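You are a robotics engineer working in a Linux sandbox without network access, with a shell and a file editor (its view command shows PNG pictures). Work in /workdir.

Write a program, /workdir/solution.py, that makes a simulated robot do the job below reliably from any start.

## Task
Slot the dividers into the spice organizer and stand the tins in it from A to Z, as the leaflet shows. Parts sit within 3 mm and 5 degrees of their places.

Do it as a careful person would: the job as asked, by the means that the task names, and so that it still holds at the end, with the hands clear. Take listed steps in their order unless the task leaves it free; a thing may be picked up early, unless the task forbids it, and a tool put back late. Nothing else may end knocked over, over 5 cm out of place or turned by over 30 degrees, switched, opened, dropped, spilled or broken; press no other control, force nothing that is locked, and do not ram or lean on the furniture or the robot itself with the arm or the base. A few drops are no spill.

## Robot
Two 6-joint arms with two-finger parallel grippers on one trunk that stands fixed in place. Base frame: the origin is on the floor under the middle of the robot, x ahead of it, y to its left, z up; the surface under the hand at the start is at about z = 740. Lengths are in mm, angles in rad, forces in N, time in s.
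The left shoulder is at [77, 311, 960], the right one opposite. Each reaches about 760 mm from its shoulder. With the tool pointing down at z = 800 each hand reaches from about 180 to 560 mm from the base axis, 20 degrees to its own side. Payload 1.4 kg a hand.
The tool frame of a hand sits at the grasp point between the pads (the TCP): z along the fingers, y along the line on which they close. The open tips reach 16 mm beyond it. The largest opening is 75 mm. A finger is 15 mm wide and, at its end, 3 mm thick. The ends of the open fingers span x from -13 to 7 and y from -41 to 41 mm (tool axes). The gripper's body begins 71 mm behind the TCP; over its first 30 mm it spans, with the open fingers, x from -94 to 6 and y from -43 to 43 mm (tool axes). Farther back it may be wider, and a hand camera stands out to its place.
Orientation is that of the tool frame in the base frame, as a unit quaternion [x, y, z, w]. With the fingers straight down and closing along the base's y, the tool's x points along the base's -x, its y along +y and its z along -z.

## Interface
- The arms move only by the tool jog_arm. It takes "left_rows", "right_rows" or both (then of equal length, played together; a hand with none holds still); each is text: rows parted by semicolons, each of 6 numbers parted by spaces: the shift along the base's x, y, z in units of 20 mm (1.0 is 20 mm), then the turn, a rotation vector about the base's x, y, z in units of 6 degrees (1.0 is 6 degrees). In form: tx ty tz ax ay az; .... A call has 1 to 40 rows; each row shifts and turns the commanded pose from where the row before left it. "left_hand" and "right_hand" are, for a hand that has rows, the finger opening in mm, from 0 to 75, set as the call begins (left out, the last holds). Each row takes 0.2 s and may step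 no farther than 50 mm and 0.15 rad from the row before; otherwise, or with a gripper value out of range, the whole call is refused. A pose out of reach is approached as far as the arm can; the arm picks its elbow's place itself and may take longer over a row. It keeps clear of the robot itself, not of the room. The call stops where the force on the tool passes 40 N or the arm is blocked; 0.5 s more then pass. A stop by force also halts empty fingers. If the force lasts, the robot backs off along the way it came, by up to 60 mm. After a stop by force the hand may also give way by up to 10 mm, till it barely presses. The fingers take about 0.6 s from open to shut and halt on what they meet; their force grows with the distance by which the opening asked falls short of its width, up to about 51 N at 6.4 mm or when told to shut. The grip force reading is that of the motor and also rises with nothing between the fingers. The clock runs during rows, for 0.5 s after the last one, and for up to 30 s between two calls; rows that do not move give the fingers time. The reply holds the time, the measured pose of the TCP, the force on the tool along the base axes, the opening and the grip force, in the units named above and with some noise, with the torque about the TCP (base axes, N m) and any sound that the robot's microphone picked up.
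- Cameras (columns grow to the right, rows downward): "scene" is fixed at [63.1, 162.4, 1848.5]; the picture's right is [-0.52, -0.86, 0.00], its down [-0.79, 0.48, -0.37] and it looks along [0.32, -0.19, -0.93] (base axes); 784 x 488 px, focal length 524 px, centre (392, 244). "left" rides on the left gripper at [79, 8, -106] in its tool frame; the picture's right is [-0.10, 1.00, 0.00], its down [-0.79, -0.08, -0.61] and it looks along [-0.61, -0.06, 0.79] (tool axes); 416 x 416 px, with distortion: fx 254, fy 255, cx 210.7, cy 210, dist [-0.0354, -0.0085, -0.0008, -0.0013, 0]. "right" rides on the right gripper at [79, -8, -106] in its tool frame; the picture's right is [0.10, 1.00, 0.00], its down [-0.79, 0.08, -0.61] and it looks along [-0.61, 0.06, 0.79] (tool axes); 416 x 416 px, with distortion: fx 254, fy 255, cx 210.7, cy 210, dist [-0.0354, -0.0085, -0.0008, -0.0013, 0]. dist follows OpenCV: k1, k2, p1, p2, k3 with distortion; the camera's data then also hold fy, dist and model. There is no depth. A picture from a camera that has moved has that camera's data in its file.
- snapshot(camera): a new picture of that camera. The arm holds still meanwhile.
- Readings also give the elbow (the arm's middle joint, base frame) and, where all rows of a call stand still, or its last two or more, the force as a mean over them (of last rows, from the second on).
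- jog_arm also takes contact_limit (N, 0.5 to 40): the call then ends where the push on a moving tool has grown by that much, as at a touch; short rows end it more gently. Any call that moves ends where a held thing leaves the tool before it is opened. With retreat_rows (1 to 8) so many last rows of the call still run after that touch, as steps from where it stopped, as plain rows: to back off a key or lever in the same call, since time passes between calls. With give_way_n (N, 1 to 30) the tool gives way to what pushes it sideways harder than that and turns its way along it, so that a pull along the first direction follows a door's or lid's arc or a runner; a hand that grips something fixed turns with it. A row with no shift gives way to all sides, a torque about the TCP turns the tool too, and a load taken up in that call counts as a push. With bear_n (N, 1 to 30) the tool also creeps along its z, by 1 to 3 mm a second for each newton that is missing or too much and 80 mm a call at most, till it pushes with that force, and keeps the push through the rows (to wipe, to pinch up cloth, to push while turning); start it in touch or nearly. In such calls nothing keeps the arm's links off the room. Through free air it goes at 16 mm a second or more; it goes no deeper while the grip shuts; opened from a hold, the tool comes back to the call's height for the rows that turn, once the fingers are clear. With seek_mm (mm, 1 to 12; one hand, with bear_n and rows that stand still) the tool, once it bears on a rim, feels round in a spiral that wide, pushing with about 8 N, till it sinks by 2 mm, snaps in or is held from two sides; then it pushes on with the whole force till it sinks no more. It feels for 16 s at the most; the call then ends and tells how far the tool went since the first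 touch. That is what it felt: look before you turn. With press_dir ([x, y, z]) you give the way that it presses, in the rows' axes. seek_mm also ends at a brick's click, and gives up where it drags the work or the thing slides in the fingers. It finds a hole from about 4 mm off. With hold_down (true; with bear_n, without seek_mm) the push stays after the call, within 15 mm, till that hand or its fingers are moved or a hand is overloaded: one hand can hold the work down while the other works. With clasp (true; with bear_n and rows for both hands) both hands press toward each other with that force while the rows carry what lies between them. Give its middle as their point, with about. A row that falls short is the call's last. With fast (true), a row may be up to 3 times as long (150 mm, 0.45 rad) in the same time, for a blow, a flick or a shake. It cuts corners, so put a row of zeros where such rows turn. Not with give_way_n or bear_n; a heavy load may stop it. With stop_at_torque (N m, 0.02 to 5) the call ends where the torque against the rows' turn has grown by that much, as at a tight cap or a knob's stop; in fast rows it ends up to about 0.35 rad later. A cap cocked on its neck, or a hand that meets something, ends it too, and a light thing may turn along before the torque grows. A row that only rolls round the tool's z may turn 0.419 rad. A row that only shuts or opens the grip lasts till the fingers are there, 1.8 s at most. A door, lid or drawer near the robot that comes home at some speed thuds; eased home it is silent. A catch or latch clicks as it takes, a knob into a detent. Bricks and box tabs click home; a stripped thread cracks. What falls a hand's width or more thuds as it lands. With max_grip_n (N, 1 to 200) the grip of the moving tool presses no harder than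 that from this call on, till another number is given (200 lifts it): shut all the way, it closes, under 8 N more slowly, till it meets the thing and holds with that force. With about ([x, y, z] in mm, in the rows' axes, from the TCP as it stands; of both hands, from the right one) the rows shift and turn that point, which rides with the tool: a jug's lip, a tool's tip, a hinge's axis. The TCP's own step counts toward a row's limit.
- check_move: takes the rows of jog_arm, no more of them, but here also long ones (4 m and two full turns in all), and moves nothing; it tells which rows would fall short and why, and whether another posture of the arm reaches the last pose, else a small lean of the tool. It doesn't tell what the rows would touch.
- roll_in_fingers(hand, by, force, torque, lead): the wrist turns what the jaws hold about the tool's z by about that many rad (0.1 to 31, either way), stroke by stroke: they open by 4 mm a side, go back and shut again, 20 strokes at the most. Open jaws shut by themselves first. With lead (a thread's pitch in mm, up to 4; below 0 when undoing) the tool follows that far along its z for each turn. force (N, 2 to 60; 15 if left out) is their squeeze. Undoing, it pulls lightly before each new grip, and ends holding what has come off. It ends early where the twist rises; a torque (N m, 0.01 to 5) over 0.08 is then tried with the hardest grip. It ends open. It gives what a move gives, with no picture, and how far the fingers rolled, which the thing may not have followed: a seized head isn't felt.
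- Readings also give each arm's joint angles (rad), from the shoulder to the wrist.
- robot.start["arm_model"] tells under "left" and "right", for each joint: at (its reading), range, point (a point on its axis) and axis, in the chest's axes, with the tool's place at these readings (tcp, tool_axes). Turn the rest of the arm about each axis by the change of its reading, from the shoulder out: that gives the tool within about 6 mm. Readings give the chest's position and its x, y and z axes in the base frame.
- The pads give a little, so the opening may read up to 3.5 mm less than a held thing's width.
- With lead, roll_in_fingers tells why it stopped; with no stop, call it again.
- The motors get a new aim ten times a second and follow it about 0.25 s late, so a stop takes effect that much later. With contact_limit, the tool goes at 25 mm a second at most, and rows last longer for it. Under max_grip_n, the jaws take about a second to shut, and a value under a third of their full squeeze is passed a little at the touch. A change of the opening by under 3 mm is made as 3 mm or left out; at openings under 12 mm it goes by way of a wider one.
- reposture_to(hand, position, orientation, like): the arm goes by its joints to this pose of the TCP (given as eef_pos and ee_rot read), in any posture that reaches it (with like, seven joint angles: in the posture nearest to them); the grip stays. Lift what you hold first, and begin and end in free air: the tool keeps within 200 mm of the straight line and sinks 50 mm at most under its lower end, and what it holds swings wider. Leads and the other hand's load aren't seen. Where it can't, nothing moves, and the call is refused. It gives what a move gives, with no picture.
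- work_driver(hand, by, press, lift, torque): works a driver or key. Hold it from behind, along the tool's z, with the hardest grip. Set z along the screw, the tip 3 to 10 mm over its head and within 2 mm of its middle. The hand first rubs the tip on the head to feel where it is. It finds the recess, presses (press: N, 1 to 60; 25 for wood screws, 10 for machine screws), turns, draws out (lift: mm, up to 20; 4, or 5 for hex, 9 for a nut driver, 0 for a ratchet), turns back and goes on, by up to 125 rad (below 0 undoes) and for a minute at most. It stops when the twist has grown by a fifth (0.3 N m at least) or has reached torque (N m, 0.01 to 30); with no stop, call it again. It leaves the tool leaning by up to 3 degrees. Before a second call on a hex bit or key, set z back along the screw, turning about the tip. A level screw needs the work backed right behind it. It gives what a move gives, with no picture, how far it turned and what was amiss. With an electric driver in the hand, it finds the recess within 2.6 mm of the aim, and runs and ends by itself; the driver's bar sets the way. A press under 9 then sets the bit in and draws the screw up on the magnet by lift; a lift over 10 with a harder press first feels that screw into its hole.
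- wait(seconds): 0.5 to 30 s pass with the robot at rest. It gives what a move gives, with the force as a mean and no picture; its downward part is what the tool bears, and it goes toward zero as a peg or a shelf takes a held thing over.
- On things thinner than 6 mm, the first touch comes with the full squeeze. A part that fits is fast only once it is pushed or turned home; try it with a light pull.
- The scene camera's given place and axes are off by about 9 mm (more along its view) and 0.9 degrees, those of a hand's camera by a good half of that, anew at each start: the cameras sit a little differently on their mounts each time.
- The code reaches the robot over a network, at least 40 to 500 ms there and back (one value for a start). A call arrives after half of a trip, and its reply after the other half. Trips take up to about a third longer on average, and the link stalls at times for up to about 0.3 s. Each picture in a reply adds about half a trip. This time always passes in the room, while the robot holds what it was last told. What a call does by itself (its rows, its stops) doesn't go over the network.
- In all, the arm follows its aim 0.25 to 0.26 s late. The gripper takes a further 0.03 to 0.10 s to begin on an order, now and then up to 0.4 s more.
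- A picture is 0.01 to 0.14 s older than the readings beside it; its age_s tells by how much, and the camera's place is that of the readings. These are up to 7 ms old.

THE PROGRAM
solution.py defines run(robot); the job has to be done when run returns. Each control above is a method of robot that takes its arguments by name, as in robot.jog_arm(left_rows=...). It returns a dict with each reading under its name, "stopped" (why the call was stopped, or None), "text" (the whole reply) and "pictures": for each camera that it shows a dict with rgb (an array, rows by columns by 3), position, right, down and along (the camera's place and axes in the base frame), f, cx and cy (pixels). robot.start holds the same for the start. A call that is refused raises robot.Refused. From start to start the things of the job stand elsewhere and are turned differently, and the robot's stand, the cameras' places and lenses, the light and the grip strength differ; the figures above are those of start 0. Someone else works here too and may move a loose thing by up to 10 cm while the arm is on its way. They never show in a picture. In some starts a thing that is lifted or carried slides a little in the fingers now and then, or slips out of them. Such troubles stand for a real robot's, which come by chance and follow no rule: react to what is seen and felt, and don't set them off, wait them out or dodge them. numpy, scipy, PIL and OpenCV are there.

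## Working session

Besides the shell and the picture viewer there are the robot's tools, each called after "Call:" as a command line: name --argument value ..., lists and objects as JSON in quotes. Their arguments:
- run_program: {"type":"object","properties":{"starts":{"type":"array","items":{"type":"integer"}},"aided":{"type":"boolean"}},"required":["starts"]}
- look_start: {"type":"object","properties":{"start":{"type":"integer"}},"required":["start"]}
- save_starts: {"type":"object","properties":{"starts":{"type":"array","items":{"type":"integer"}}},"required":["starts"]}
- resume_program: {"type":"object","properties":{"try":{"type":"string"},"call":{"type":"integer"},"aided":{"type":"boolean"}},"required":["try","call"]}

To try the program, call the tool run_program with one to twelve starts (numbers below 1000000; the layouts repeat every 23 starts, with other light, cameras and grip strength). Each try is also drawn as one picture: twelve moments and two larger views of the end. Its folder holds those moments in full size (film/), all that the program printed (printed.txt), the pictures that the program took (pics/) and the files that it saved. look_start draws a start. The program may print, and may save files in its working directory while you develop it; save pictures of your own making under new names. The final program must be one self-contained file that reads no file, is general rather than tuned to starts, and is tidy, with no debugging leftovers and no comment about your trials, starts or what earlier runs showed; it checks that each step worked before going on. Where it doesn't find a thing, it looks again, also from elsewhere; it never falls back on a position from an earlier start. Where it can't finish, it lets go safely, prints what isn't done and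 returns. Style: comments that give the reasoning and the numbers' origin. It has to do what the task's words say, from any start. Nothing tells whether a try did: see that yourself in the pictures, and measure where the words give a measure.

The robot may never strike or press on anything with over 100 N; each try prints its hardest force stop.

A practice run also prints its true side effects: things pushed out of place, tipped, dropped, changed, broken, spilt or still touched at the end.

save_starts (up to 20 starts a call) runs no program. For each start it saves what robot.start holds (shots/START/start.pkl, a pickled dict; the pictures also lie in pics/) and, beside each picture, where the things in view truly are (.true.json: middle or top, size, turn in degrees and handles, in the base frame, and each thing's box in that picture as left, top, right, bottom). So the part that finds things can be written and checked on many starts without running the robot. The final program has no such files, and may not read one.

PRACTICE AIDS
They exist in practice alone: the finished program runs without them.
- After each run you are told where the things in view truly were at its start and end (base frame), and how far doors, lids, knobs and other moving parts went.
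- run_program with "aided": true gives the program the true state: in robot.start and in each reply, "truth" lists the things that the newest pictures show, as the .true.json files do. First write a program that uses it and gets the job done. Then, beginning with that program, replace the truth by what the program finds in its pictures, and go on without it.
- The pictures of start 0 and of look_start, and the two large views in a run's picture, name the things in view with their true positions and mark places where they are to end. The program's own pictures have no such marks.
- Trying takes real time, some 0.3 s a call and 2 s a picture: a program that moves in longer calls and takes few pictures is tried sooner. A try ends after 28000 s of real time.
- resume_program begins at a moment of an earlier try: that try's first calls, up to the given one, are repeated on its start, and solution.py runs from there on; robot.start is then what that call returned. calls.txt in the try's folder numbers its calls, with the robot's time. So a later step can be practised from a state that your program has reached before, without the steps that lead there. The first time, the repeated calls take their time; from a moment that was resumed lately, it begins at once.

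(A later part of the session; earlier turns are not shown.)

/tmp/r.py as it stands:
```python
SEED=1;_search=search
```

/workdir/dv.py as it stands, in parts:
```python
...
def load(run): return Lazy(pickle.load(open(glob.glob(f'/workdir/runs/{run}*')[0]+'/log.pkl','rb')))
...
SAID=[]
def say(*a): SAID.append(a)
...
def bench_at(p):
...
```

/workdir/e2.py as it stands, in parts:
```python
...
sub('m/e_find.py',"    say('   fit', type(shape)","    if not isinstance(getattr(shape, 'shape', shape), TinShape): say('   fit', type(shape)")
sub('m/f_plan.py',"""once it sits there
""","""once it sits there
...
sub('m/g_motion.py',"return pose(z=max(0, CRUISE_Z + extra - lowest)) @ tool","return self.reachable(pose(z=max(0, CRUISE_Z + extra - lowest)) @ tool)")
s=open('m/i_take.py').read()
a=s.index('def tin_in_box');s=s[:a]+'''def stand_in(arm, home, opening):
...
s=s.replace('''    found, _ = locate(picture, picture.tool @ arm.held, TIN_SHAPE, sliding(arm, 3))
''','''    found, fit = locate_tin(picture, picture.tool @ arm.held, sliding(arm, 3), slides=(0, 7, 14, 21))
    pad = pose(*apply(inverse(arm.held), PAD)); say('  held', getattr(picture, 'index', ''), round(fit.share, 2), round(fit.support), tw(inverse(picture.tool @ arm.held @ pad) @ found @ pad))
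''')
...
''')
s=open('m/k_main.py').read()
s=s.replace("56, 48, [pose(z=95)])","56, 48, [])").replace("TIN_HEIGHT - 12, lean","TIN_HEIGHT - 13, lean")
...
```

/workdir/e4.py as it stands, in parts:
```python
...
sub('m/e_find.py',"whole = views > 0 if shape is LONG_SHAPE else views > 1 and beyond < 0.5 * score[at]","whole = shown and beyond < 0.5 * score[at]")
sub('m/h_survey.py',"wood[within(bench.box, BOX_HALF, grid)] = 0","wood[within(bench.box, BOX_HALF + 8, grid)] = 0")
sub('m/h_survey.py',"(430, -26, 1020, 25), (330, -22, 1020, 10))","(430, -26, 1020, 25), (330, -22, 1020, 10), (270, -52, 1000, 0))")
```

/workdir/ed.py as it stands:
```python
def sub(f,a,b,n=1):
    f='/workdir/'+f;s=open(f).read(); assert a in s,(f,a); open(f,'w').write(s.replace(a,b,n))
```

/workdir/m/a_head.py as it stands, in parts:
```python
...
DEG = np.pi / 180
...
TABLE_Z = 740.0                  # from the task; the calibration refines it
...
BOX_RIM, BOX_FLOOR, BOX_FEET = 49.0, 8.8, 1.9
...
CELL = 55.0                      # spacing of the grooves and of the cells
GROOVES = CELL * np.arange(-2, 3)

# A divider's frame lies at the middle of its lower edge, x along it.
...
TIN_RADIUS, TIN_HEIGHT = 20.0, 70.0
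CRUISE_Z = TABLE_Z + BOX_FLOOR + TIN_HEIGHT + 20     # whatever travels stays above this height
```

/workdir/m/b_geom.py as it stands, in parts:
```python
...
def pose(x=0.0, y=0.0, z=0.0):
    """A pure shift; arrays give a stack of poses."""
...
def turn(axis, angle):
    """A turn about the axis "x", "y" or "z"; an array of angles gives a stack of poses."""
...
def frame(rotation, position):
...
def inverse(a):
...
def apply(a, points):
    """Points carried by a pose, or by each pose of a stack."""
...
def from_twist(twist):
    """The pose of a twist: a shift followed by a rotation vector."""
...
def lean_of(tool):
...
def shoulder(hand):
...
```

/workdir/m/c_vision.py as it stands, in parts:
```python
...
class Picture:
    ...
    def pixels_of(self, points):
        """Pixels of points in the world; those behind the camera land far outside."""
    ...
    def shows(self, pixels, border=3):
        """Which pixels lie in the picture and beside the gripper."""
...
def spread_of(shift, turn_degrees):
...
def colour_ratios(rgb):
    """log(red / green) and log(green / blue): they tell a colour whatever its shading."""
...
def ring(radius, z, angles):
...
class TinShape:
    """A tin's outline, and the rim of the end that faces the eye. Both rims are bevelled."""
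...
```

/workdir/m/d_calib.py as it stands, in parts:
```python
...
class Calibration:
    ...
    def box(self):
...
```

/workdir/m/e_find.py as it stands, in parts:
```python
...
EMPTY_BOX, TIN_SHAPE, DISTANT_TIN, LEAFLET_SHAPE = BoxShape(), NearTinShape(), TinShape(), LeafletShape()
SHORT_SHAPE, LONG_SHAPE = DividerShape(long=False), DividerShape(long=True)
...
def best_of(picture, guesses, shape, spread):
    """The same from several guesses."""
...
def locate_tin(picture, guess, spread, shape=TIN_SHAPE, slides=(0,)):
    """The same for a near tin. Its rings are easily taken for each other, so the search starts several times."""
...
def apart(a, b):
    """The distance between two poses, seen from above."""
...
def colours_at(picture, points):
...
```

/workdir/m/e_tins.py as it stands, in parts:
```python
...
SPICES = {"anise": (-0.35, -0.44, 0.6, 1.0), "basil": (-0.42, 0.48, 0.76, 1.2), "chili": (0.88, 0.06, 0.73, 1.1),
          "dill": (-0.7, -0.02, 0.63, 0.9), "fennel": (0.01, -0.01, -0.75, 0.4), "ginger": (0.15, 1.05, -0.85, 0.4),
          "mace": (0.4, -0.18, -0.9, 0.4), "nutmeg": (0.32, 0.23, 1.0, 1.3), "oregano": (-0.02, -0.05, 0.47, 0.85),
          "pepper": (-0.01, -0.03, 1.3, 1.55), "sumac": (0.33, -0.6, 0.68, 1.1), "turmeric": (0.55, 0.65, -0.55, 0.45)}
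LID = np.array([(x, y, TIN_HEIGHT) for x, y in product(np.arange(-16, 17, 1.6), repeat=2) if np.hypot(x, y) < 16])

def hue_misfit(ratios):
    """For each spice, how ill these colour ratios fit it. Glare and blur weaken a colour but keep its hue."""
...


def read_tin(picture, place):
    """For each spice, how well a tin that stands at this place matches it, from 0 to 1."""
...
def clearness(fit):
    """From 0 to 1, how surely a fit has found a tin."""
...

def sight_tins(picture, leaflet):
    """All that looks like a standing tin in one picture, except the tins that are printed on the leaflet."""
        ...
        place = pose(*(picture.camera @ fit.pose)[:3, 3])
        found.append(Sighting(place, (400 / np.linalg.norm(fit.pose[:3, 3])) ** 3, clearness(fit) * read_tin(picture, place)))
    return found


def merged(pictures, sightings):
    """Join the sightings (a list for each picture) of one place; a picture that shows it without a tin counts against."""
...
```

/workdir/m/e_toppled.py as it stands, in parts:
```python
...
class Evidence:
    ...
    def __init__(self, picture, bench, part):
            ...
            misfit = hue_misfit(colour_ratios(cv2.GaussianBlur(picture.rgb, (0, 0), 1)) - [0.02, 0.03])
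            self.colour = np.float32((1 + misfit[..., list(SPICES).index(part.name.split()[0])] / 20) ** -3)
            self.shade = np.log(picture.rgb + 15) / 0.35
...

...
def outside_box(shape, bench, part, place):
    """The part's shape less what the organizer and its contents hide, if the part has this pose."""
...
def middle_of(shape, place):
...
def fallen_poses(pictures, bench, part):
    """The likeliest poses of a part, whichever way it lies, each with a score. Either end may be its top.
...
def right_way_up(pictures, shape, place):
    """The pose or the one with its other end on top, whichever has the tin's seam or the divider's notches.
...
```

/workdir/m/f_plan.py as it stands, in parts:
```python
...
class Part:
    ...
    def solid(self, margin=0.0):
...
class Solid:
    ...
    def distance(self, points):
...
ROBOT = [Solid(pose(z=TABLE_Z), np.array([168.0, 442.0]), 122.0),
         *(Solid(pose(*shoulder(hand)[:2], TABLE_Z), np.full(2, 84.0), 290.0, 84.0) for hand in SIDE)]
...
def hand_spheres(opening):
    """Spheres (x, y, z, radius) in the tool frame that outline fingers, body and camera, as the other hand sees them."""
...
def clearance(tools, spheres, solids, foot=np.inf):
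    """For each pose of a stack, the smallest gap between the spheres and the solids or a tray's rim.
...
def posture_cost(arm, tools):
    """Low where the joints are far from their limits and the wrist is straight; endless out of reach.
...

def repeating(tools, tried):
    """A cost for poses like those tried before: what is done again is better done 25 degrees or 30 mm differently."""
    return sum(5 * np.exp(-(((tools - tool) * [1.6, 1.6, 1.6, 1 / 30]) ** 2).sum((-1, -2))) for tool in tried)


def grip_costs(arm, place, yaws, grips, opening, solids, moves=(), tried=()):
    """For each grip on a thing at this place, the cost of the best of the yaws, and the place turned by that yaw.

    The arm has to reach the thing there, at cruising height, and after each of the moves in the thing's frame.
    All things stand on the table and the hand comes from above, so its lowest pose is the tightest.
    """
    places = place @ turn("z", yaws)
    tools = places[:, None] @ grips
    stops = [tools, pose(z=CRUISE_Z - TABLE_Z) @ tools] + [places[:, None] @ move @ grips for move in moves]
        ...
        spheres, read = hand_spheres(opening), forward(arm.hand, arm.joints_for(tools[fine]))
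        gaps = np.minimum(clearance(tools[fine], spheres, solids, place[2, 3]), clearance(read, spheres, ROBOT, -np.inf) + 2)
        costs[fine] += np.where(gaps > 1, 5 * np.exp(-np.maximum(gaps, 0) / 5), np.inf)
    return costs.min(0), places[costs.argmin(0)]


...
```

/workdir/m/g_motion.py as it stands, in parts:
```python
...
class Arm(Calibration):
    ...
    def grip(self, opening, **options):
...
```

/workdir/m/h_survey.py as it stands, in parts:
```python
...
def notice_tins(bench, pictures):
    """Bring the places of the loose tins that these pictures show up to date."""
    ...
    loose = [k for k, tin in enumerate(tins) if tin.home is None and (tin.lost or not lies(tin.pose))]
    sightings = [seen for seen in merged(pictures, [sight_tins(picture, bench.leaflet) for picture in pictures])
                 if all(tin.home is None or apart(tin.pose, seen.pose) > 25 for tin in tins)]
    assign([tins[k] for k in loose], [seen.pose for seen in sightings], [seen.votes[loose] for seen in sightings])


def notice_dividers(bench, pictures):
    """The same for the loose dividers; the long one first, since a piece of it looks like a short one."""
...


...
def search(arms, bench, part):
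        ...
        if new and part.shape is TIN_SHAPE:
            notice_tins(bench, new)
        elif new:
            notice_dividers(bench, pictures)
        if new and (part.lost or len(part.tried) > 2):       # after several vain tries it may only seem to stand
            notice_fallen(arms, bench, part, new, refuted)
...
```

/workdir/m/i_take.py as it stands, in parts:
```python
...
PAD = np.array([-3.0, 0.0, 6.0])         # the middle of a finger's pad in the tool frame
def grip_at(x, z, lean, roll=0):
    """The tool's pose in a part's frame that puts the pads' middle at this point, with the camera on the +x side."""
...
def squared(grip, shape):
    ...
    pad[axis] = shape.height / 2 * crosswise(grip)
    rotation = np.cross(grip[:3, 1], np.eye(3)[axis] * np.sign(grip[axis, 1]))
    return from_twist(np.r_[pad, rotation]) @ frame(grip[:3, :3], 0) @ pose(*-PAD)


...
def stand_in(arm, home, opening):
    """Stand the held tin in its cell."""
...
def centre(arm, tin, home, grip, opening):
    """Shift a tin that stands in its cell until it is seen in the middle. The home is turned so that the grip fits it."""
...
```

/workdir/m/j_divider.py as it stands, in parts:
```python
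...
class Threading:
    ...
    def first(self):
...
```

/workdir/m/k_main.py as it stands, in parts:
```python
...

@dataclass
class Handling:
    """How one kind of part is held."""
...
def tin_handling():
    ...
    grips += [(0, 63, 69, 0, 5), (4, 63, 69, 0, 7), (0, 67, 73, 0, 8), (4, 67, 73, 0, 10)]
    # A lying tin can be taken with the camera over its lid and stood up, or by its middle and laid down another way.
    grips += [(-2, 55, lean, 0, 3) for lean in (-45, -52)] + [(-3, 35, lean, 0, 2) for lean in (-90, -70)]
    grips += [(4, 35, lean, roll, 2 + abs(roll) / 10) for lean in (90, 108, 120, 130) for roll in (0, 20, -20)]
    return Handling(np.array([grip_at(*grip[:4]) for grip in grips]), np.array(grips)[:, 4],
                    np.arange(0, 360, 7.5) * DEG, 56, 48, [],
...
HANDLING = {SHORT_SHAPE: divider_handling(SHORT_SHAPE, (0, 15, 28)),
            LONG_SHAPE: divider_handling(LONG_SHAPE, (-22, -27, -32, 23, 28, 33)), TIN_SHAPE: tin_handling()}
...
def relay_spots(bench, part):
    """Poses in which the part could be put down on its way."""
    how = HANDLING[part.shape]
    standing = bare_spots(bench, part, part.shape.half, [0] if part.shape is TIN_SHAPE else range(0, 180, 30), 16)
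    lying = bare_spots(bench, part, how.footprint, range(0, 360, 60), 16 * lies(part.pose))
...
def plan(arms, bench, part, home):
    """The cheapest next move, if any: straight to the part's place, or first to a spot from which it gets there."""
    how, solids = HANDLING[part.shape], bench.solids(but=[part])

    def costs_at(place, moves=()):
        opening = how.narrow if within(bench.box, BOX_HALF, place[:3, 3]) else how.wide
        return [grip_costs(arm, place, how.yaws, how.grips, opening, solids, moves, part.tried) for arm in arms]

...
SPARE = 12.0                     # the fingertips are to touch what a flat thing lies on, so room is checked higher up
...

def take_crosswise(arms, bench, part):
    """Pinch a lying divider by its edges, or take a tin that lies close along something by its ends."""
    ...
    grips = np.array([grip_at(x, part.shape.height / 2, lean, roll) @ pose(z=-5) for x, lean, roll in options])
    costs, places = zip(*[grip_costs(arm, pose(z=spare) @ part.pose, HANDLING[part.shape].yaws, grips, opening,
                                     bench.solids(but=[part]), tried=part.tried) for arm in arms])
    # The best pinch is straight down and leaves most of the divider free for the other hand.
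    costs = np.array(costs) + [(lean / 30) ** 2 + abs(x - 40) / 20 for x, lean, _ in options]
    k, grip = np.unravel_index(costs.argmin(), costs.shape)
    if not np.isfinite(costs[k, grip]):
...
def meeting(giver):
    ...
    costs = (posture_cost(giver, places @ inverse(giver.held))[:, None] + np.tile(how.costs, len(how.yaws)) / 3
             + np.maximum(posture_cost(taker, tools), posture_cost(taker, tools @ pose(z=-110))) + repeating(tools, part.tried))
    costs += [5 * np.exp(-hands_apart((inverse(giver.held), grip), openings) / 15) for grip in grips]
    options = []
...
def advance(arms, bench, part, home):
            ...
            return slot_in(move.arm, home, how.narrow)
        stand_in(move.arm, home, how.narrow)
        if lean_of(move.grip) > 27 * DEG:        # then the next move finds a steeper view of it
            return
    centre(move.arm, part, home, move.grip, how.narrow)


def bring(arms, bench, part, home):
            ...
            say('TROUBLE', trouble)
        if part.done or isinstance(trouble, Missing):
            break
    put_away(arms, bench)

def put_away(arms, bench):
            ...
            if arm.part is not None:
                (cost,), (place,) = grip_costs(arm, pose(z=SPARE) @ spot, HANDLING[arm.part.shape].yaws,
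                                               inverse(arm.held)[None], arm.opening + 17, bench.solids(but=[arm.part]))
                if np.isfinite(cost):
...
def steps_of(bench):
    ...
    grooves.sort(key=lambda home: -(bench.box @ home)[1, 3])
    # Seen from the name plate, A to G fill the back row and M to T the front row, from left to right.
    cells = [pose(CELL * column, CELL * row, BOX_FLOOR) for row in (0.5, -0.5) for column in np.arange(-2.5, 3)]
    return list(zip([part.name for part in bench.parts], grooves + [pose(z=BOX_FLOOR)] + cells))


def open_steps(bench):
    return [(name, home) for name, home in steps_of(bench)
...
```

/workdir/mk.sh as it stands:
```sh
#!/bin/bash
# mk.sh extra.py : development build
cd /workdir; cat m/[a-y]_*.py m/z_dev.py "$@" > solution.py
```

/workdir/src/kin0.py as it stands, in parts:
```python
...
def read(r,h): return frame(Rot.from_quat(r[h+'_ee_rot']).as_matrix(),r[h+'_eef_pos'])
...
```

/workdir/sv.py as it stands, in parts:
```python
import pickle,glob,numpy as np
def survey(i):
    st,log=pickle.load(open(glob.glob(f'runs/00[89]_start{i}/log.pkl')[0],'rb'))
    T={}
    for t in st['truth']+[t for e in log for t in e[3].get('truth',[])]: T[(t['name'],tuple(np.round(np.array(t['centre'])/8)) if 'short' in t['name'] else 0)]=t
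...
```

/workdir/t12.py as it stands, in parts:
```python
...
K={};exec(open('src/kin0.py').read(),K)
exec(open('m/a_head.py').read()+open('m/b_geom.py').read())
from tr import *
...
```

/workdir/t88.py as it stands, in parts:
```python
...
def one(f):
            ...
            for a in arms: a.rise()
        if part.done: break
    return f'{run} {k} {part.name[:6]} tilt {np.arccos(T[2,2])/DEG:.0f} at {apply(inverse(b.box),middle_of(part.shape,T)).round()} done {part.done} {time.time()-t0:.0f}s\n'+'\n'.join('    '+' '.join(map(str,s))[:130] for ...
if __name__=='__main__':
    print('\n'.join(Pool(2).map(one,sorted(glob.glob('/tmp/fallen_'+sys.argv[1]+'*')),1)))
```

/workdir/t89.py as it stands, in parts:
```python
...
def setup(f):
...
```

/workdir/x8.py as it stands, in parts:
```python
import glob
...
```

```bash
cd /workdir; python3 - <<'E'
from ed import sub
K='m/k_main.py'
sub(K,'''    # A lying tin can be taken with the camera over its lid and stood up, or by its middle and laid down another way.
    grips += [(-2, 55, lean, 0, 3) for lean in (-45, -52)] + [(-3, 35, lean, 0, 2) for lean in (-90, -70)]
    grips += [(4, 35, lean, roll, 2 + abs(roll) / 10) for lean in (90, 108, 120, 130) for roll in (0, 20, -20)]
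''','''    # A lying tin can be taken with the camera over its lid and stood up; one on its lid, by its foot and laid down.
    grips += [(-2, 55, lean, 0, 3) for lean in (-45, -52)] + [(0, 13, lean, 0, 3) for lean in (135, 215, 225, 235)]
    # Taken a little above its middle, a lying tin can be laid down another way.
    grips += [(side * (3 + lean // 40 * 4), 35, side * 90 + lean, roll, 2 + abs(roll) / 10 + lean // 40)
              for side, lean, roll in product((1, -1), (0, 20, 35, 45, 54), (0, 20, -20))]
''')
sub(K,'''        stand_in(move.arm, home, how.narrow)
        if lean_of(move.grip) > 27 * DEG:        # then the next move finds a steeper view of it
            return
    centre(''','''        stand_in(move.arm, home, how.narrow)
        part.tried.clear()
        if lean_of(move.grip) > 27 * DEG:        # then the next move finds a steeper view of it
            return
    part.tried.append(move.goal @ move.grip)
    centre(''')
sub(K,'''        if part.done or isinstance(trouble, Missing):
            break
''','''        if part.done:
            return part.tried.clear()
        if isinstance(trouble, Missing):
            break
''')
T='m/e_tins.py'
sub(T,'''@dataclass
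class Sighting:''','''def read_foot(picture, place):
    """The same for a tin that stands on its lid: its foot has no print."""
    foot = colours_at(picture, apply(place, LID))
    if len(foot) < 0.6 * len(LID):
        return np.zeros(len(SPICES))
    dark, light = np.percentile(foot.mean(1) + 6, (5, 95))
    return (1 + (hue_misfit(colour_ratios(foot.mean(0))) + (np.log(light / dark) / 0.1) ** 2) / 10) ** -3


@dataclass
class Sighting:''')
sub(T,'def sight_tins(picture, leaflet):','def sight_tins(picture, leaflet, read=read_tin):')
sub(T,'clearness(fit) * read_tin(picture, place)','clearness(fit) * read(picture, place)')
H='m/h_survey.py'
sub(H,'''    sightings = [seen for seen in merged(pictures, [sight_tins(picture, bench.leaflet) for picture in pictures])
                 if all(tin.home is None or apart(tin.pose, seen.pose) > 25 for tin in tins)]
''','''    # A tin seen from more than 280 mm away may appear 25 mm off, which is no news if its place is known.
    sightings = [seen for seen in merged(pictures, [sight_tins(picture, bench.leaflet) for picture in pictures])
                 if all(tin.lost or apart(tin.pose, seen.pose) > 28 or tin.home is None and seen.weight > 3 for tin in tins)]
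''')
sub(H,'''def notice_dividers(''','''def notice_upended(bench, tin, pictures):
    """Look for a lost tin that stands on its lid, as it may if it has tumbled into a cell."""
    kind, solids = list(SPICES).index(tin.name.split()[0]), bench.solids(but=[part for part in bench.parts if part.lost])
    for seen in merged(pictures, [sight_tins(picture, bench.leaflet, read_foot) for picture in pictures]):
        say('  UPENDED', seen.pose[:3, 3], round(seen.votes[kind], 2), round(seen.weight, 1))
        if seen.votes[kind] > 0.2 and min(solid.distance(apply(seen.pose, (0, 0, 35))) for solid in solids) > 12:
            tin.pose, tin.lost = seen.pose @ pose(z=TIN_HEIGHT) @ turn("x", np.pi), False
            return


def notice_dividers(''')
sub(H,'''            notice_tins(bench, new)
        elif new:''','''            notice_tins(bench, new)
            if part.lost:
                notice_upended(bench, part, new)
        elif new:''')
E
cat > t92.py <<'E'
from dv import *
from multiprocessing import Pool
def one(c):
    r,k,idx=c;P=load(r);ps=[P[i] for i in idx];b=bench_at(ps[0]);part=b.parts[k];SAID.clear();part.lost=True
    notice_upended(b,part,ps)
    return f'{r} {k} {idx} lost {part.lost} {"" if part.lost else apply(inverse(b.box),part.pose[:3,3]).round(1)} '+' '.join(f'{s[1].round()}{s[2]}/{s[3]}' for s in SAID if 'UPEN' in s[0] and s[2]>.04)
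C=[('049_start17',15,(197,198,199)),('049_start22',14,(184,185,186)),('049_start17',15,(201,202,203)),('049_start22',14,(188,189,190)),('049_start17',15,(200,)),('049_start17',15,(204,)),('049_start22',14,(187,)),('049_start22',14,(191,)),
 ('049_start17',7,(108,109,110)),('049_start17',11,(155,156,157)),('049_start17',13,(175,176,177)),('049_start22',10,(141,142,143)),('049_start22',12,(158,159,160)),('049_start17',9,(139,140,141)),('049_start22',8,(120,121,122))]
C+=[('049_start17',15,(i,)) for i in range(205,238,3)]+[('049_start22',14,(i,)) for i in range(192,238,3)]
print('\n'.join(l[:190] for l in Pool(2).map(one,C,1) if '/' in l or len(l)>42))
E
timeout 500 python3 t92.py
```

```text
049_start17 15 (197, 198, 199) lost False [ 20.  -22.1  72.4] [ 490. -168.  742.]0.42/7.1
049_start17 15 (200,) lost False [ 20.8 -20.5  72.4] [ 491. -169.  742.]0.31/1.9
049_start22 14 (191,) lost True  [ 445. -107.  742.]0.2/2.1
049_start17 15 (214,) lost True  [ 517. -331.  742.]0.08/0.8 [ 546. -230.  742.]0.05/0.7
049_start17 15 (229,) lost True  [583. -54. 742.]0.07/0.3
049_start22 14 (201,) lost True  [ 458. -246.  741.]0.08/0.4 [ 498. -216.  743.]0.06/0.5
049_start22 14 (204,) lost False [-19.2 -30.3  73.7] [ 444. -112.  744.]0.22/3.3
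049_start22 14 (207,) lost True  [478. 326. 741.]0.05/0.4
049_start22 14 (237,) lost True  [330.  97. 742.]0.15/1.2
```

```bash
cd /workdir; python3 - <<'E'
from ed import sub
T='m/e_tins.py'
s=open(T).read();i=s.index('def read_foot');j=s.index('@dataclass\nclass Sighting')
s=s[:i]+'''def read_foot(picture, place):
    """The same for the foot of a tin, which has no print."""
    foot = colours_at(picture, apply(place, LID * [1, 1, 0]))
    dark, light = np.percentile(foot.mean(1) + 6, (5, 95))
    return (1 + (hue_misfit(colour_ratios(foot.mean(0))) + (np.log(light / dark) / 0.1) ** 2) / 10) ** -3


'''+s[j:]
s=s.replace('def sight_tins(picture, leaflet, read=read_tin):','def sight_tins(picture, leaflet):').replace('clearness(fit) * read(picture, place)','clearness(fit) * read_tin(picture, place)')
open(T,'w').write(s)
H='m/h_survey.py'
s=open(H).read();i=s.index('def notice_upended');j=s.index('def notice_dividers')
s=s[:i]+'''def notice_upended(bench, tin, pictures):
    """Look in the free cells for a lost tin that has tumbled into one, lid first."""
    for cell in CELLS:
        if any(part.home is not None and apart(part.home, cell) < 15 for part in bench.parts):
            continue
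        guess, found = bench.box @ cell @ pose(z=TIN_HEIGHT) @ turn("x", np.pi), []
        for picture in pictures:
            if picture.shows(picture.pixels_of(apply(guess, ring(TIN_RADIUS + 8, 0, TinShape.ROUND)))).all():
                place, fit = locate_tin(picture, guess, spread_of((4, 4, 0.5), 0.1), outside_box(TIN_SHAPE, bench, tin, guess))
                found.append((place[:3, 3], clearness(fit) * read_foot(picture, place)[spice_of(tin)] + 1e-6))
        if found: say('  UPENDED', cell[:2, 3], np.round([v for _, v in found], 2))
        if sum(vote for _, vote in found) > 0.25 * (len(found) + 0.5):
            places, votes = zip(*found)
            tin.pose, tin.lost = frame(guess[:3, :3], np.average(places, 0, votes)), False


'''+s[j:]
open(H,'w').write(s)
sub('m/a_head.py','''GROOVES = CELL * np.arange(-2, 3)
''','''GROOVES = CELL * np.arange(-2, 3)
''')
sub('m/f_plan.py','''@dataclass
class Solid:''','''# Seen from the name plate, A to G fill the back row and M to T the front row, from left to right.
CELLS = [pose(CELL * column, CELL * row, BOX_FLOOR) for row in (0.5, -0.5) for column in np.arange(-2.5, 3)]


@dataclass
class Solid:''')
sub('m/k_main.py','''    # Seen from the name plate, A to G fill the back row and M to T the front row, from left to right.
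    cells = [pose(CELL * column, CELL * row, BOX_FLOOR) for row in (0.5, -0.5) for column in np.arange(-2.5, 3)]
''','')
sub('m/k_main.py','[pose(z=BOX_FLOOR)] + cells','[pose(z=BOX_FLOOR)] + CELLS')
sub('m/e_toppled.py','list(SPICES).index(part.name.split()[0])','spice_of(part)')
sub('m/e_tins.py','''def hue_misfit(''','''def spice_of(tin):
    return list(SPICES).index(tin.name.split()[0])


def hue_misfit(''')
E
sed -i "s/' '.join(f'{s\[1\].round()}{s\[2\]}\/{s\[3\]}' for s in SAID if 'UPEN' in s\[0\] and s\[2\]>.04)/' '.join(f'{s[1].round()}\/{s[2]}' for s in SAID if 'UPEN' in s[0] and s[2].max()>.04)/" t92.py; timeout 500 python3 t92.py
```

```text
049_start17 15 (197, 198, 199) lost True  [ 28. -28.]/[0.01 0.33 0.47]
049_start22 14 (184, 185, 186) lost True  [-28. -28.]/[0.11 0.2 ]
049_start22 14 (188, 189, 190) lost True  [-28. -28.]/[0.05 0.03 0.  ]
049_start17 15 (200,) lost False [ 22.5 -25.7  78.8] [ 28. -28.]/[0.39]
049_start22 14 (191,) lost True  [-28. -28.]/[0.21]
049_start22 14 (204,) lost True  [-28. -28.]/[0.22]
049_start22 14 (210,) lost True  [-28. -28.]/[0.21]
```

```bash
cd /workdir; cat > t93.py <<'E'
from dv import *
for r,k,idx,c in (('049_start17',15,(197,198,199,200,201,202,203),9),('049_start22',14,(184,185,186,188,189,190,191,204),8)):
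    P=load(r)
    for i in idx:
        p=P[i];b=bench_at(p);tin=b.parts[k];g=b.box@CELLS[c]@pose(z=70)@turn('x',np.pi)
        if not p.shows(p.pixels_of(apply(g,ring(28,0,TinShape.ROUND)))).all(): continue
        T,f=locate_tin(p,g,spread_of((4,4,.5),.1),outside_box(TIN_SHAPE,b,tin,g));foot=colours_at(p,apply(T,LID*[1,1,0]));d,l=np.percentile(foot.mean(1)+6,(5,95))
        print(i,round(f.share,2),round(f.support),(inverse(g)@T)[:3,3].round(1),colour_ratios(foot.mean(0)),hue_misfit(colour_ratios(foot.mean(0)))[k-6].round(1),np.log(l/d).round(2))
E
python3 t93.py
```

```text
197 0.36 36 [-0.7  0.4  0.1] [ 0.03 -0.01] 0.4 0.53
198 0.34 32 [-6.1 -1.9  0. ] [-0.05 -0.11] 1.5 0.09
199 0.33 26 [-5.5 -0.5 -0. ] [ 0.02 -0.03] 0.2 0.07
200 0.38 31 [-5.  -1.8  0. ] [-0.06 -0.12] 2.5 0.05
184 0.21 22 [11.5 10.2 -0. ] [-0.02 -0.03] 0.0 0.05
185 0.24 24 [8.1 7.8 0.1] [-0.02 -0.03] 0.0 0.05
188 0.22 20 [ 4.3  8.8 -0. ] [-0.02 -0.02] 0.0 0.18
189 0.19 17 [6.6 5.  0.2] [-0.03 -0.04] 0.0 0.08
190 0.16 15 [ 9.1  8.2 -0.1] [-0.02 -0.03] 0.0 0.34
191 0.25 20 [6.3 6.3 0.1] [-0.02 -0.03] 0.0 0.06
204 0.25 23 [9.4 6.6 0.1] [-0.02 -0.03] 0.0 0.05
```

```bash
cd /workdir; python3 - <<'E'
H='m/h_survey.py'
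s=open(H).read();i=s.index('def notice_upended');j=s.index('def notice_dividers')
s=s[:i]+'''def notice_upended(bench, tin, pictures):
    """Look in the free cells for a lost tin that has tumbled into one, lid first. It may lean in a corner."""
    for cell in CELLS:
        if any(part.home is not None and apart(part.home, cell) < 15 for part in bench.parts):
            continue
        guess, found = bench.box @ cell @ pose(z=TIN_HEIGHT) @ turn("x", np.pi), []
        guesses = [guess @ pose(x, y) for x, y in ((0, 0), *product((-6, 6), repeat=2))]
        for picture in pictures:
            if picture.shows(picture.pixels_of(apply(guess, ring(TIN_RADIUS + 8, 0, TinShape.ROUND)))).all():
                place, fit = best_of(picture, guesses, outside_box(TIN_SHAPE, bench, tin, guess), spread_of((3, 3, 0.5), 3))
                found.append((clearness(fit) * read_foot(picture, place)[spice_of(tin)], place))
        if found: say('  UPENDED', cell[:2, 3], np.round([v for v, _ in found], 2))
        if sum(vote for vote, _ in found) > 0.15 * (len(found) + 0.5):       # an empty cell scores less than 0.05
            tin.pose, tin.lost = max(found, key=lambda option: option[0])[1], False


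'''+s[j:]
open(H,'w').write(s)
E
sed -i 's/.round(1)} /.round(1)} {"" if part.lost else (b.box[:3,:3].T@part.pose[:3,2]).round(2)} /' t92.py; time timeout 500 python3 t92.py
```

```text
049_start17 15 (197, 198, 199) lost False [ 22.  -25.8  78.8] [ 0.03 -0.   -1.  ] [ 28. -28.]/[0.01 0.47 0.55]
049_start22 14 (184, 185, 186) lost False [-17.9 -35.6  78.7] [-0.04  0.01 -1.  ] [-28. -28.]/[0.11 0.51]
049_start17 15 (201, 202, 203) lost True   
049_start22 14 (188, 189, 190) lost True   [-28. -28.]/[0.   0.23 0.  ]
049_start17 15 (200,) lost False [ 22.7 -25.7  79. ] [ 0.05  0.   -1.  ] [ 28. -28.]/[0.48]
049_start22 14 (191,) lost True   [-28. -28.]/[0.2]
049_start17 11 (155, 156, 157) lost True   
049_start17 13 (175, 176, 177) lost True   
049_start22 10 (141, 142, 143) lost True   
049_start22 12 (158, 159, 160) lost True   
049_start22 14 (204,) lost False [-17.8 -34.3  78.8] [-0.02  0.01 -1.  ] [-28. -28.]/[0.42]
049_start22 14 (210,) lost False [-21.8 -30.1  78.9] [-0.01  0.01 -1.  ] [-28. -28.]/[0.26]
real	0m7.855s
user	0m13.043s
sys	0m2.046s
```

```bash
cd /workdir; cat > t94.py <<'E'
from dv import *
for r,k,idx,up in (('049_start17',15,(197,198,199),1),('049_start22',14,(184,185,186),1),('049_start17',17,(259,260,261),0),('049_start21',9,(208,209,210),0),('049_start22',17,(265,266,267),0)):
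    P=load(r);ps=[P[i] for i in idx];b=bench_at(ps[0]);part=b.parts[k];part.lost=True
    if up: notice_upended(b,part,ps);T=part.pose
    else: T=right_way_up(ps,part.shape,fallen_poses(ps,b,part)[0][0])
    pickle.dump((T,k,ps[0].e),open(f'/tmp/fallen_{r}_{k}.pkl','wb'))
E
python3 t94.py; timeout 500 python3 t88.py '049' 2>&1 | cut -c1-130| tail -30; grep -E 'CHECKPOINT.*(pepper|sumac|turm|oreg|insp)' runs/049_start17/log.txt runs/049_start22/log.txt | head -12
```

```text
049_start17 15 pepper tilt 178 at [ 23. -26.  44.] done True 8s
    PLAN pepper tin left lean -135 x 0.0 roll 0 cost 21.5 (array([387.5 , 109.69]), np.True_) [ 485.87 -169.81]
    PLAN pepper tin left lean 65 x 0.0 roll 0 cost 7.2 True [387.5  109.69]
049_start17 17 turmer tilt 88 at [-201.  128.   17.] done False 50s
    TR neither hand gets at the turmeric tin
    TR neither hand gets at the turmeric tin
    TR neither hand gets at the turmeric tin
    TR neither hand gets at the turmeric tin
    TR neither hand gets at the turmeric tin
    TR neither hand gets at the turmeric tin
049_start21 9 dill t tilt 88 at [-105.  211.   16.] done False 37s
    TR neither hand gets at the dill tin
    TR neither hand gets at the dill tin
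    TR neither hand gets at the dill tin
    TR neither hand gets at the dill tin
    TR neither hand gets at the dill tin
    TR neither hand gets at the dill tin
049_start22 14 oregan tilt 178 at [-19. -35.  44.] done True 16s
    PLAN oregano tin left lean -125 x 0.0 roll 0 cost 21.9 (array([422.5 , 185.31]), np.True_) [ 438.82 -112.74]
    PLAN oregano tin left lean 50 x 0.0 roll 0 cost 8.9 True [422.5  185.31]
049_start22 17 turmer tilt 87 at [-399.  298.   12.] done False 60s
    TR neither hand gets at the turmeric tin
    TR neither hand gets at the turmeric tin
    TR neither hand gets at the turmeric tin
    TR neither hand gets at the turmeric tin
    TR neither hand gets at the turmeric tin
    TR neither hand gets at the turmeric tin
runs/049_start17/log.txt:CHECKPOINT 633 oregano tin pic 190 t 1420
runs/049_start17/log.txt:CHECKPOINT 650 pepper tin pic 194 t 1451
runs/049_start17/log.txt:CHECKPOINT 753 sumac tin pic 239 t 1715
runs/049_start17/log.txt:CHECKPOINT 818 turmeric tin pic 255 t 1857
runs/049_start17/log.txt:CHECKPOINT 855 inspect pic 262 t 1968
runs/049_start17/log.txt:CHECKPOINT 877 pepper tin pic 269 t 2018
runs/049_start17/log.txt:CHECKPOINT 976 sumac tin pic 317 t 2287
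runs/049_start17/log.txt:CHECKPOINT 990 turmeric tin pic 320 t 2310
runs/049_start17/log.txt:CHECKPOINT 1012 inspect pic 320 t 2380
runs/049_start17/log.txt:CHECKPOINT 1023 pepper tin pic 324 t 2419
runs/049_start17/log.txt:CHECKPOINT 1121 turmeric tin pic 372 t 2672
runs/049_start17/log.txt:CHECKPOINT 1143 inspect pic 372 t 2738
```

```bash
cd /workdir; python3 - <<'E'
from ed import sub
F='m/f_plan.py'
sub(F,'''def grip_costs(arm, place, yaws, grips, opening, solids, moves=(), tried=()):
    """For each grip on a thing at this place, the cost of the best of the yaws, and the place turned by that yaw.

    The arm has to reach the thing there, at cruising height, and after each of the moves in the thing's frame.
    All things stand on the table and the hand comes from above, so its lowest pose is the tightest.
    """
    places = place @ turn("z", yaws)
''','''def grip_costs(arm, part, place, grips, opening, moves=()):
    """For each grip on a part at this place, the cost at its best turn, and the place so turned.

    The arm has to reach the part there, at cruising height, and after each of the moves in the part's frame.
    All things stand on the table and the hand comes from above, so its lowest pose is the tightest.
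    """
    places = place @ turn("z", HANDLING[part.shape].yaws)
''')
sub(F,'repeating(tools, tried)\n    fine','repeating(tools, part.tried)\n    fine')
sub(F,'''        gaps = np.minimum(clearance(tools[fine], spheres, solids, place[2, 3]), clearance(read, spheres, ROBOT, -np.inf) + 2)
''','''        foot = place[2, 3] - part.shape.half[1] * np.hypot(*place[2, :2])
        gaps = np.minimum(clearance(tools[fine], spheres, arm.bench.solids(but=[part]), foot),
                          clearance(read, spheres, ROBOT, -np.inf) + 2)
''')
K='m/k_main.py'
sub(K,'''    how, solids = HANDLING[part.shape], bench.solids(but=[part])
''','''    how = HANDLING[part.shape]
''')
sub(K,'grip_costs(arm, place, how.yaws, how.grips, opening, solids, moves, part.tried)','grip_costs(arm, part, place, how.grips, opening, moves)')
sub(K,'''grip_costs(arm, pose(z=spare) @ part.pose, HANDLING[part.shape].yaws, grips, opening,
                                     bench.solids(but=[part]), tried=part.tried) for arm in arms])''','''grip_costs(arm, part, pose(z=spare) @ part.pose, grips, opening) for arm in arms])''')
sub(K,'''grip_costs(arm, pose(z=SPARE) @ spot, HANDLING[arm.part.shape].yaws,
                                               inverse(arm.held)[None], arm.opening + 17, bench.solids(but=[arm.part]))''','''grip_costs(arm, arm.part, pose(z=SPARE) @ spot, inverse(arm.held)[None], arm.opening + 17)''')
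sub(K,'def take_crosswise(arms, bench, part):','def take_crosswise(arms, part):')
sub(K,'take_crosswise(arms, bench, part)','take_crosswise(arms, part)')
E
cat > t95.py <<'E'
from t89 import *
how=HANDLING[TIN_SHAPE]
for f in ('049_start17_17','049_start21_9','049_start22_17'):
    arms,b,part=setup(f'/tmp/fallen_{f}.pkl');print(f,middle_of(TIN_SHAPE,part.pose).round(),part.pose[:3,2].round(2),b.leaflet[:2,3].round(),'radial',(lambda v:(v/np.linalg.norm(v)).round(2))(part.pose[:2,3]-shoulder('left')[:2]))
    foot=part.pose[2,3]-20
    for name,G,o in (('std',how.grips,56),('x',np.array([grip_at(0,35,0,90)@pose(z=-5)]),75)):
      for a in arms:
        t=(part.pose@turn('z',how.yaws))[:,None]@G;c=np.maximum(posture_cost(a,t),posture_cost(a,pose(z=CRUISE_Z-TABLE_Z)@t));ok=np.isfinite(c)
        if ok.any():
            cl=clearance(t[ok],hand_spheres(o),b.solids(but=[part]),foot);k=cl.argmax();T=t[ok][k];print('  ',name,a.hand,ok.sum(),cl[k].round(1),'lean',round(lean_of(T)/DEG),'floor',clearance(T,hand_spheres(o),[],foot).round(1),'cost',c[ok][k].round(1))
E
python3 t95.py
```

```text
049_start17_17 [644.  48. 757.] [0.87 0.49 0.03] [ 754. -102.] radial [ 0.9  -0.44]
   std left 223 -1.2 lean 37 floor -1.2 cost 0.9
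   std right 90 -11.4 lean 52 floor 3.1 cost 2.6
049_start21_9 [710.  55. 756.] [0.69 0.73 0.03] [ 754. -105.] radial [ 0.92 -0.4 ]
   std left 201 -2.8 lean 63 floor -2.8 cost 1.7
   std right 14 -36.2 lean 77 floor -30.1 cost 2.6
049_start22_17 [783. 262. 752.] [-0.61  0.79  0.06] [ 695. -107.] radial [ 1.   -0.09]
   std left 267 7.2 lean 57 floor 7.2 cost 7.5
```

```bash
cd /workdir; python3 -c "
import scipy;print(scipy.__version__)
from scipy.spatial.transform import Rotation as R
print(R.align_vectors([0,1,0],[0,.8,.6])[0].as_rotvec())"; python3 - <<'E'
from ed import sub
I='m/i_take.py'
sub(I,'''    rotation = np.cross(grip[:3, 1], np.eye(3)[axis] * np.sign(grip[axis, 1]))
    return from_twist(np.r_[pad, rotation]) @ frame(grip[:3, :3], 0) @ pose(*-PAD)
''','''    rotation, _ = Rotation.align_vectors(np.eye(3)[axis] * np.sign(grip[axis, 1]), grip[:3, 1])
    return frame(rotation.as_matrix() @ grip[:3, :3], pad) @ pose(*-PAD)
''')
K='m/k_main.py'
s=open(K).read();i=s.index('def take_crosswise');j=s.index('    k, grip = np.unravel_index(costs.argmin(), costs.shape)')
s=s[:i]+'''def pick_up(arms, part):
    """Take a lying part for which no usual grip will do: a divider by its edges, a tin by its ends or far askew."""
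    if part.shape is TIN_SHAPE:
        askew = [(3 * side, 90 * side + lean, roll) for side, lean, roll in product((1, -1), (20, 35, 48), (38, -38))]
        options, opening, spare, own = [(0, 0, 90)] + askew, 75, 0, 0
    else:
        offsets = (-40, -28, 0, 28, 40) if part.shape is SHORT_SHAPE else (-82, -28, 28, 82)
        options, opening, spare = list(product(offsets, range(-30, 46, 15), (90, -90))), 54, SPARE
        # The best pinch is straight down and leaves most of the divider free for the other hand.
        own = [(lean / 30) ** 2 + abs(x - 40) / 20 for x, lean, _ in options]
    grips = np.array([grip_at(x, part.shape.height / 2, lean, roll) @ pose(z=-5) for x, lean, roll in options])
    costs, places = zip(*[grip_costs(arm, part, pose(z=spare) @ part.pose, grips, opening) for arm in arms])
    costs = np.array(costs) + own
'''+s[j:]
s=s.replace('take_crosswise(arms, part)','pick_up(arms, part)')
open(K,'w').write(s)
E
timeout 550 python3 t88.py '049_start[12][127]_[19]' 2>&1 | cut -c1-130| uniq| tail -30
```

```text
1.16.1
[-0.64350111  0.          0.        ]
049_start17 15 pepper tilt 178 at [ 23. -26.  44.] done True 8s
    PLAN pepper tin left lean -135 x 0.0 roll 0 cost 21.5 (array([387.5 , 109.69]), np.True_) [ 485.87 -169.81]
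    PLAN pepper tin left lean 65 x 0.0 roll 0 cost 7.2 True [387.5  109.69]
049_start17 17 turmer tilt 88 at [-201.  128.   17.] done True 13s
    CROSSWISE left (3, 125, -38) 1.0 [613.92  30.8  755.52]
    PLAN turmeric tin left lean 125 x 3.0 roll 0 cost 16.5 (array([422.5 , 170.31]), np.True_) [613.92  30.8 ]
    PLAN turmeric tin right lean -45 x -2.0 roll 0 cost 6.5 True [422.5  170.31]
049_start21 9 dill t tilt 88 at [-105.  211.   16.] done False 36s
    TR neither hand gets at the dill tin
049_start22 14 oregan tilt 178 at [-19. -35.  44.] done True 15s
    PLAN oregano tin left lean -125 x 0.0 roll 0 cost 21.9 (array([422.5 , 185.31]), np.True_) [ 438.82 -112.74]
    PLAN oregano tin left lean 50 x 0.0 roll 0 cost 8.9 True [422.5  185.31]
049_start22 17 turmer tilt 87 at [-399.  298.   12.] done True 9s
    PLAN turmeric tin left lean -38 x -7.0 roll -16 cost 22.5 (array([360., -85.]), np.False_) [804.19 234.56]
    PLAN turmeric tin right lean 10 x 0.0 roll 0 cost 2.1 True [360. -85.]
```

```bash
cd /workdir; echo "RUN='049_start17';N0=818" > /tmp/r.py; ./mk.sh /tmp/r.py x8.py; sed -n '816,820p' runs/049_start17/calls.txt | cut -c1-100
```

```text
816 1855.0 s jog_arm
817 1856.8 s jog_arm
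818 1857.0 s snapshot
819 1864.2 s jog_arm
820 1864.3 s snapshot
```

Call:
resume_program --try "049_start17" --call 818 --aided true

```text
start 17: the program ran to its end; ended at 2957 s after 315 calls; force stops 0; side effects: none; picture: runs/050_start17/film.png
truly, at the start (base frame, mm): spice organizer middle [512.0, -150.0, 764.0], turned -90.0 degrees; short divider middle [371.0, -435.0, 764.0], turned -92.0 degrees; short divider middle [407.0, -436.0, 764.0], turned -92.0 degrees; short divider middle [443.0, -437.0, 764.0], turned -92.0 degrees; short divider middle [479.0, -438.0, 764.0], turned -92.0 degrees; short divider middle [515.0, -439.0, 764.0], turned -92.0 degrees; long divider middle [510.0, -546.0, 764.0], turned -2.0 degrees; anise tin middle [542.0, 370.0, 775.0], turned 6.0 degrees; basil tin middle [443.0, 272.0, 779.0], turned 147.0 degrees; chili tin middle [636.0, -707.0, 775.0], turned -76.0 degrees; dill tin middle [486.0, 160.0, 779.0], turned -21.0 degrees; fennel tin middle [633.0, -212.0, 775.0], turned -82.0 degrees; ginger tin middle [608.0, 386.0, 775.0], turned -133.0 degrees; mace tin middle [666.0, -8.0, 775.0], turned -115.0 degrees; nutmeg tin middle [652.0, -281.0, 775.0], turned -151.0 degrees; oregano tin middle [358.0, 0.0, 775.0], turned -157.0 degrees
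truly, at the end (base frame, mm): spice organizer middle [510.0, -150.0, 764.0], turned -91.0 degrees; short divider middle [513.0, -40.0, 769.0], turned -1.0 degrees; short divider middle [512.0, -95.0, 769.0], turned -2.0 degrees; short divider middle [510.0, -150.0, 769.0], turned -2.0 degrees; short divider middle [509.0, -205.0, 769.0], turned -1.0 degrees; short divider middle [508.0, -260.0, 769.0], turned -2.0 degrees; long divider middle [510.0, -150.0, 769.0], turned 89.0 degrees; anise tin middle [542.0, -13.0, 784.0], turned -48.0 degrees; basil tin middle [540.0, -68.0, 784.0], turned 100.0 degrees; chili tin middle [538.0, -124.0, 784.0], turned -28.0 degrees; dill tin middle [540.0, -180.0, 784.0], turned -51.0 degrees; fennel tin middle [536.0, -234.0, 784.0], turned -46.0 degrees; ginger tin middle [534.0, -287.0, 784.0], turned 107.0 degrees; mace tin middle [486.0, -12.0, 784.0], turned -128.0 degrees; nutmeg tin middle [486.0, -67.0, 784.0], turned 91.0 degrees; oregano tin middle [484.0, -122.0, 784.0], turned -158.0 degrees
there is no free way for the right arm
there is no free way for the right arm
there is no free way for the right arm
there is no free way for the right arm
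there is no free way for the right arm
there is no free way for the right arm
there is no free way for the right arm
there is no free way for the right arm
there is no free way for the right arm
there is no free way for the right arm
there is no free way for the right arm
there is no free way for the right arm
there is no free way for the right arm
there is no free way for the right arm
there is no free way for the right arm
there is no free way for the right arm
there is no free way for the right arm
there is no free way for the right arm
there is no free way for the right arm
there is no free way for the right arm
there is no free way for the right arm
```

```bash
cd /workdir; grep -vE 'fit |inbox|INSPECT' runs/050_start17/log.txt | cut -c1-150 | uniq | head -60
```

```text
CHECKPOINT 818 pepper tin pic 0 t 1857
  UPENDED [ 27.5 -27.5] [0.   0.42 0.64]
  UPENDED [137.5 -27.5] [0.]
PLAN pepper tin left lean -135 x 0.0 roll 0 cost 22.4 (array([387.5 , 109.69]), np.True_) [ 485.7  -169.68]
TROUBLE there is no free way for the right arm
PLAN pepper tin left lean -135 x 0.0 roll 0 cost 27.5 (array([387.5 , 154.69]), np.True_) [ 485.7  -169.68]
TROUBLE there is no free way for the right arm
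PLAN pepper tin left lean -135 x 0.0 roll 0 cost 32.5 (array([387.5 , 154.69]), np.True_) [ 485.7  -169.68]
TROUBLE there is no free way for the right arm
PLAN pepper tin right lean -125 x 0.0 roll 0 cost 32.8 (array([422.5 , 154.69]), np.True_) [ 485.7  -169.68]
TROUBLE there is no free way for the right arm
PLAN pepper tin right lean -125 x 0.0 roll 0 cost 37.1 (array([422.5 , 154.69]), np.True_) [ 485.7  -169.68]
TROUBLE there is no free way for the right arm
PLAN pepper tin left lean -135 x 0.0 roll 0 cost 37.6 (array([387.5 , 154.69]), np.True_) [ 485.7  -169.68]
TROUBLE there is no free way for the right arm
PLAN pepper tin right lean -125 x 0.0 roll 0 cost 39.0 (array([422.5 , 154.69]), np.True_) [ 485.7  -169.68]
TROUBLE there is no free way for the right arm
PLAN pepper tin left lean -135 x 0.0 roll 0 cost 42.6 (array([387.5 , 154.69]), np.True_) [ 485.7  -169.68]
TROUBLE there is no free way for the right arm
PLAN pepper tin right lean -125 x 0.0 roll 0 cost 43.3 (array([422.5 , 154.69]), np.True_) [ 485.7  -169.68]
TROUBLE there is no free way for the right arm
PLAN pepper tin right lean -125 x 0.0 roll 0 cost 45.3 (array([422.5 , 154.69]), np.True_) [ 485.7  -169.68]
TROUBLE there is no free way for the right arm
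PLAN pepper tin left lean -135 x 0.0 roll 0 cost 47.6 (array([387.5 , 154.69]), np.True_) [ 485.7  -169.68]
TROUBLE there is no free way for the right arm
PLAN pepper tin right lean -125 x 0.0 roll 0 cost 49.6 (array([422.5 , 154.69]), np.True_) [ 485.7  -169.68]
TROUBLE there is no free way for the right arm
TROUBLE GIVEN UP pepper tin
CHECKPOINT 847 turmeric tin pic 3 t 1955
PLAN turmeric tin right lean 65 x 0.0 roll 0 cost 7.6 True [ 661.88 -104.03]
TROUBLE there is no free way for the right arm
PLAN turmeric tin right lean 69 x 0.0 roll 0 cost 12.5 True [ 661.88 -104.03]
TROUBLE there is no free way for the right arm
PLAN turmeric tin right lean 65 x 0.0 roll 0 cost 17.3 True [ 661.88 -104.03]
TROUBLE there is no free way for the right arm
PLAN turmeric tin right lean -47 x -7.0 roll -14 cost 19.0 (array([ 345., -205.]), np.False_) [ 661.88 -104.03]
TROUBLE there is no free way for the right arm
PLAN turmeric tin right lean 69 x 0.0 roll 0 cost 22.2 True [ 661.88 -104.03]
TROUBLE there is no free way for the right arm
PLAN turmeric tin left lean 69 x 4.0 roll 0 cost 22.3 (array([ 345., -205.]), np.False_) [ 661.88 -104.03]
TROUBLE there is no free way for the right arm
PLAN turmeric tin right lean -47 x -7.0 roll -14 cost 24.0 (array([ 345., -205.]), np.False_) [ 661.88 -104.03]
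TROUBLE there is no free way for the right arm
PLAN turmeric tin right lean 65 x 0.0 roll 0 cost 27.0 True [ 661.88 -104.03]
TROUBLE there is no free way for the right arm
PLAN turmeric tin left lean 69 x 4.0 roll 0 cost 27.3 (array([ 345., -205.]), np.False_) [ 661.88 -104.03]
TROUBLE there is no free way for the right arm
PLAN turmeric tin right lean -38 x -7.0 roll -16 cost 28.5 (array([ 345., -205.]), np.False_) [ 661.88 -104.03]
TROUBLE there is no free way for the right arm
PLAN turmeric tin right lean 69 x 0.0 roll 0 cost 32.0 True [ 661.88 -104.03]
TROUBLE there is no free way for the right arm
PLAN turmeric tin left lean 69 x 4.0 roll 0 cost 32.3 (array([ 345., -205.]), np.False_) [ 661.88 -104.03]
TROUBLE there is no free way for the right arm
TROUBLE GIVEN UP turmeric tin
CHECKPOINT 869 inspect pic 3 t 2014
TROUBLE ROUND there is no free way for the right arm
CHECKPOINT 869 pepper tin pic 3 t 2014
PLAN pepper tin right lean -125 x 0.0 roll 0 cost 51.6 (array([422.5 , 154.69]), np.True_) [ 485.7  -169.68]
TROUBLE there is no free way for the right arm
PLAN pepper tin left lean -135 x 0.0 roll 0 cost 52.6 (array([387.5 , 154.69]), np.True_) [ 485.7  -169.68]
```

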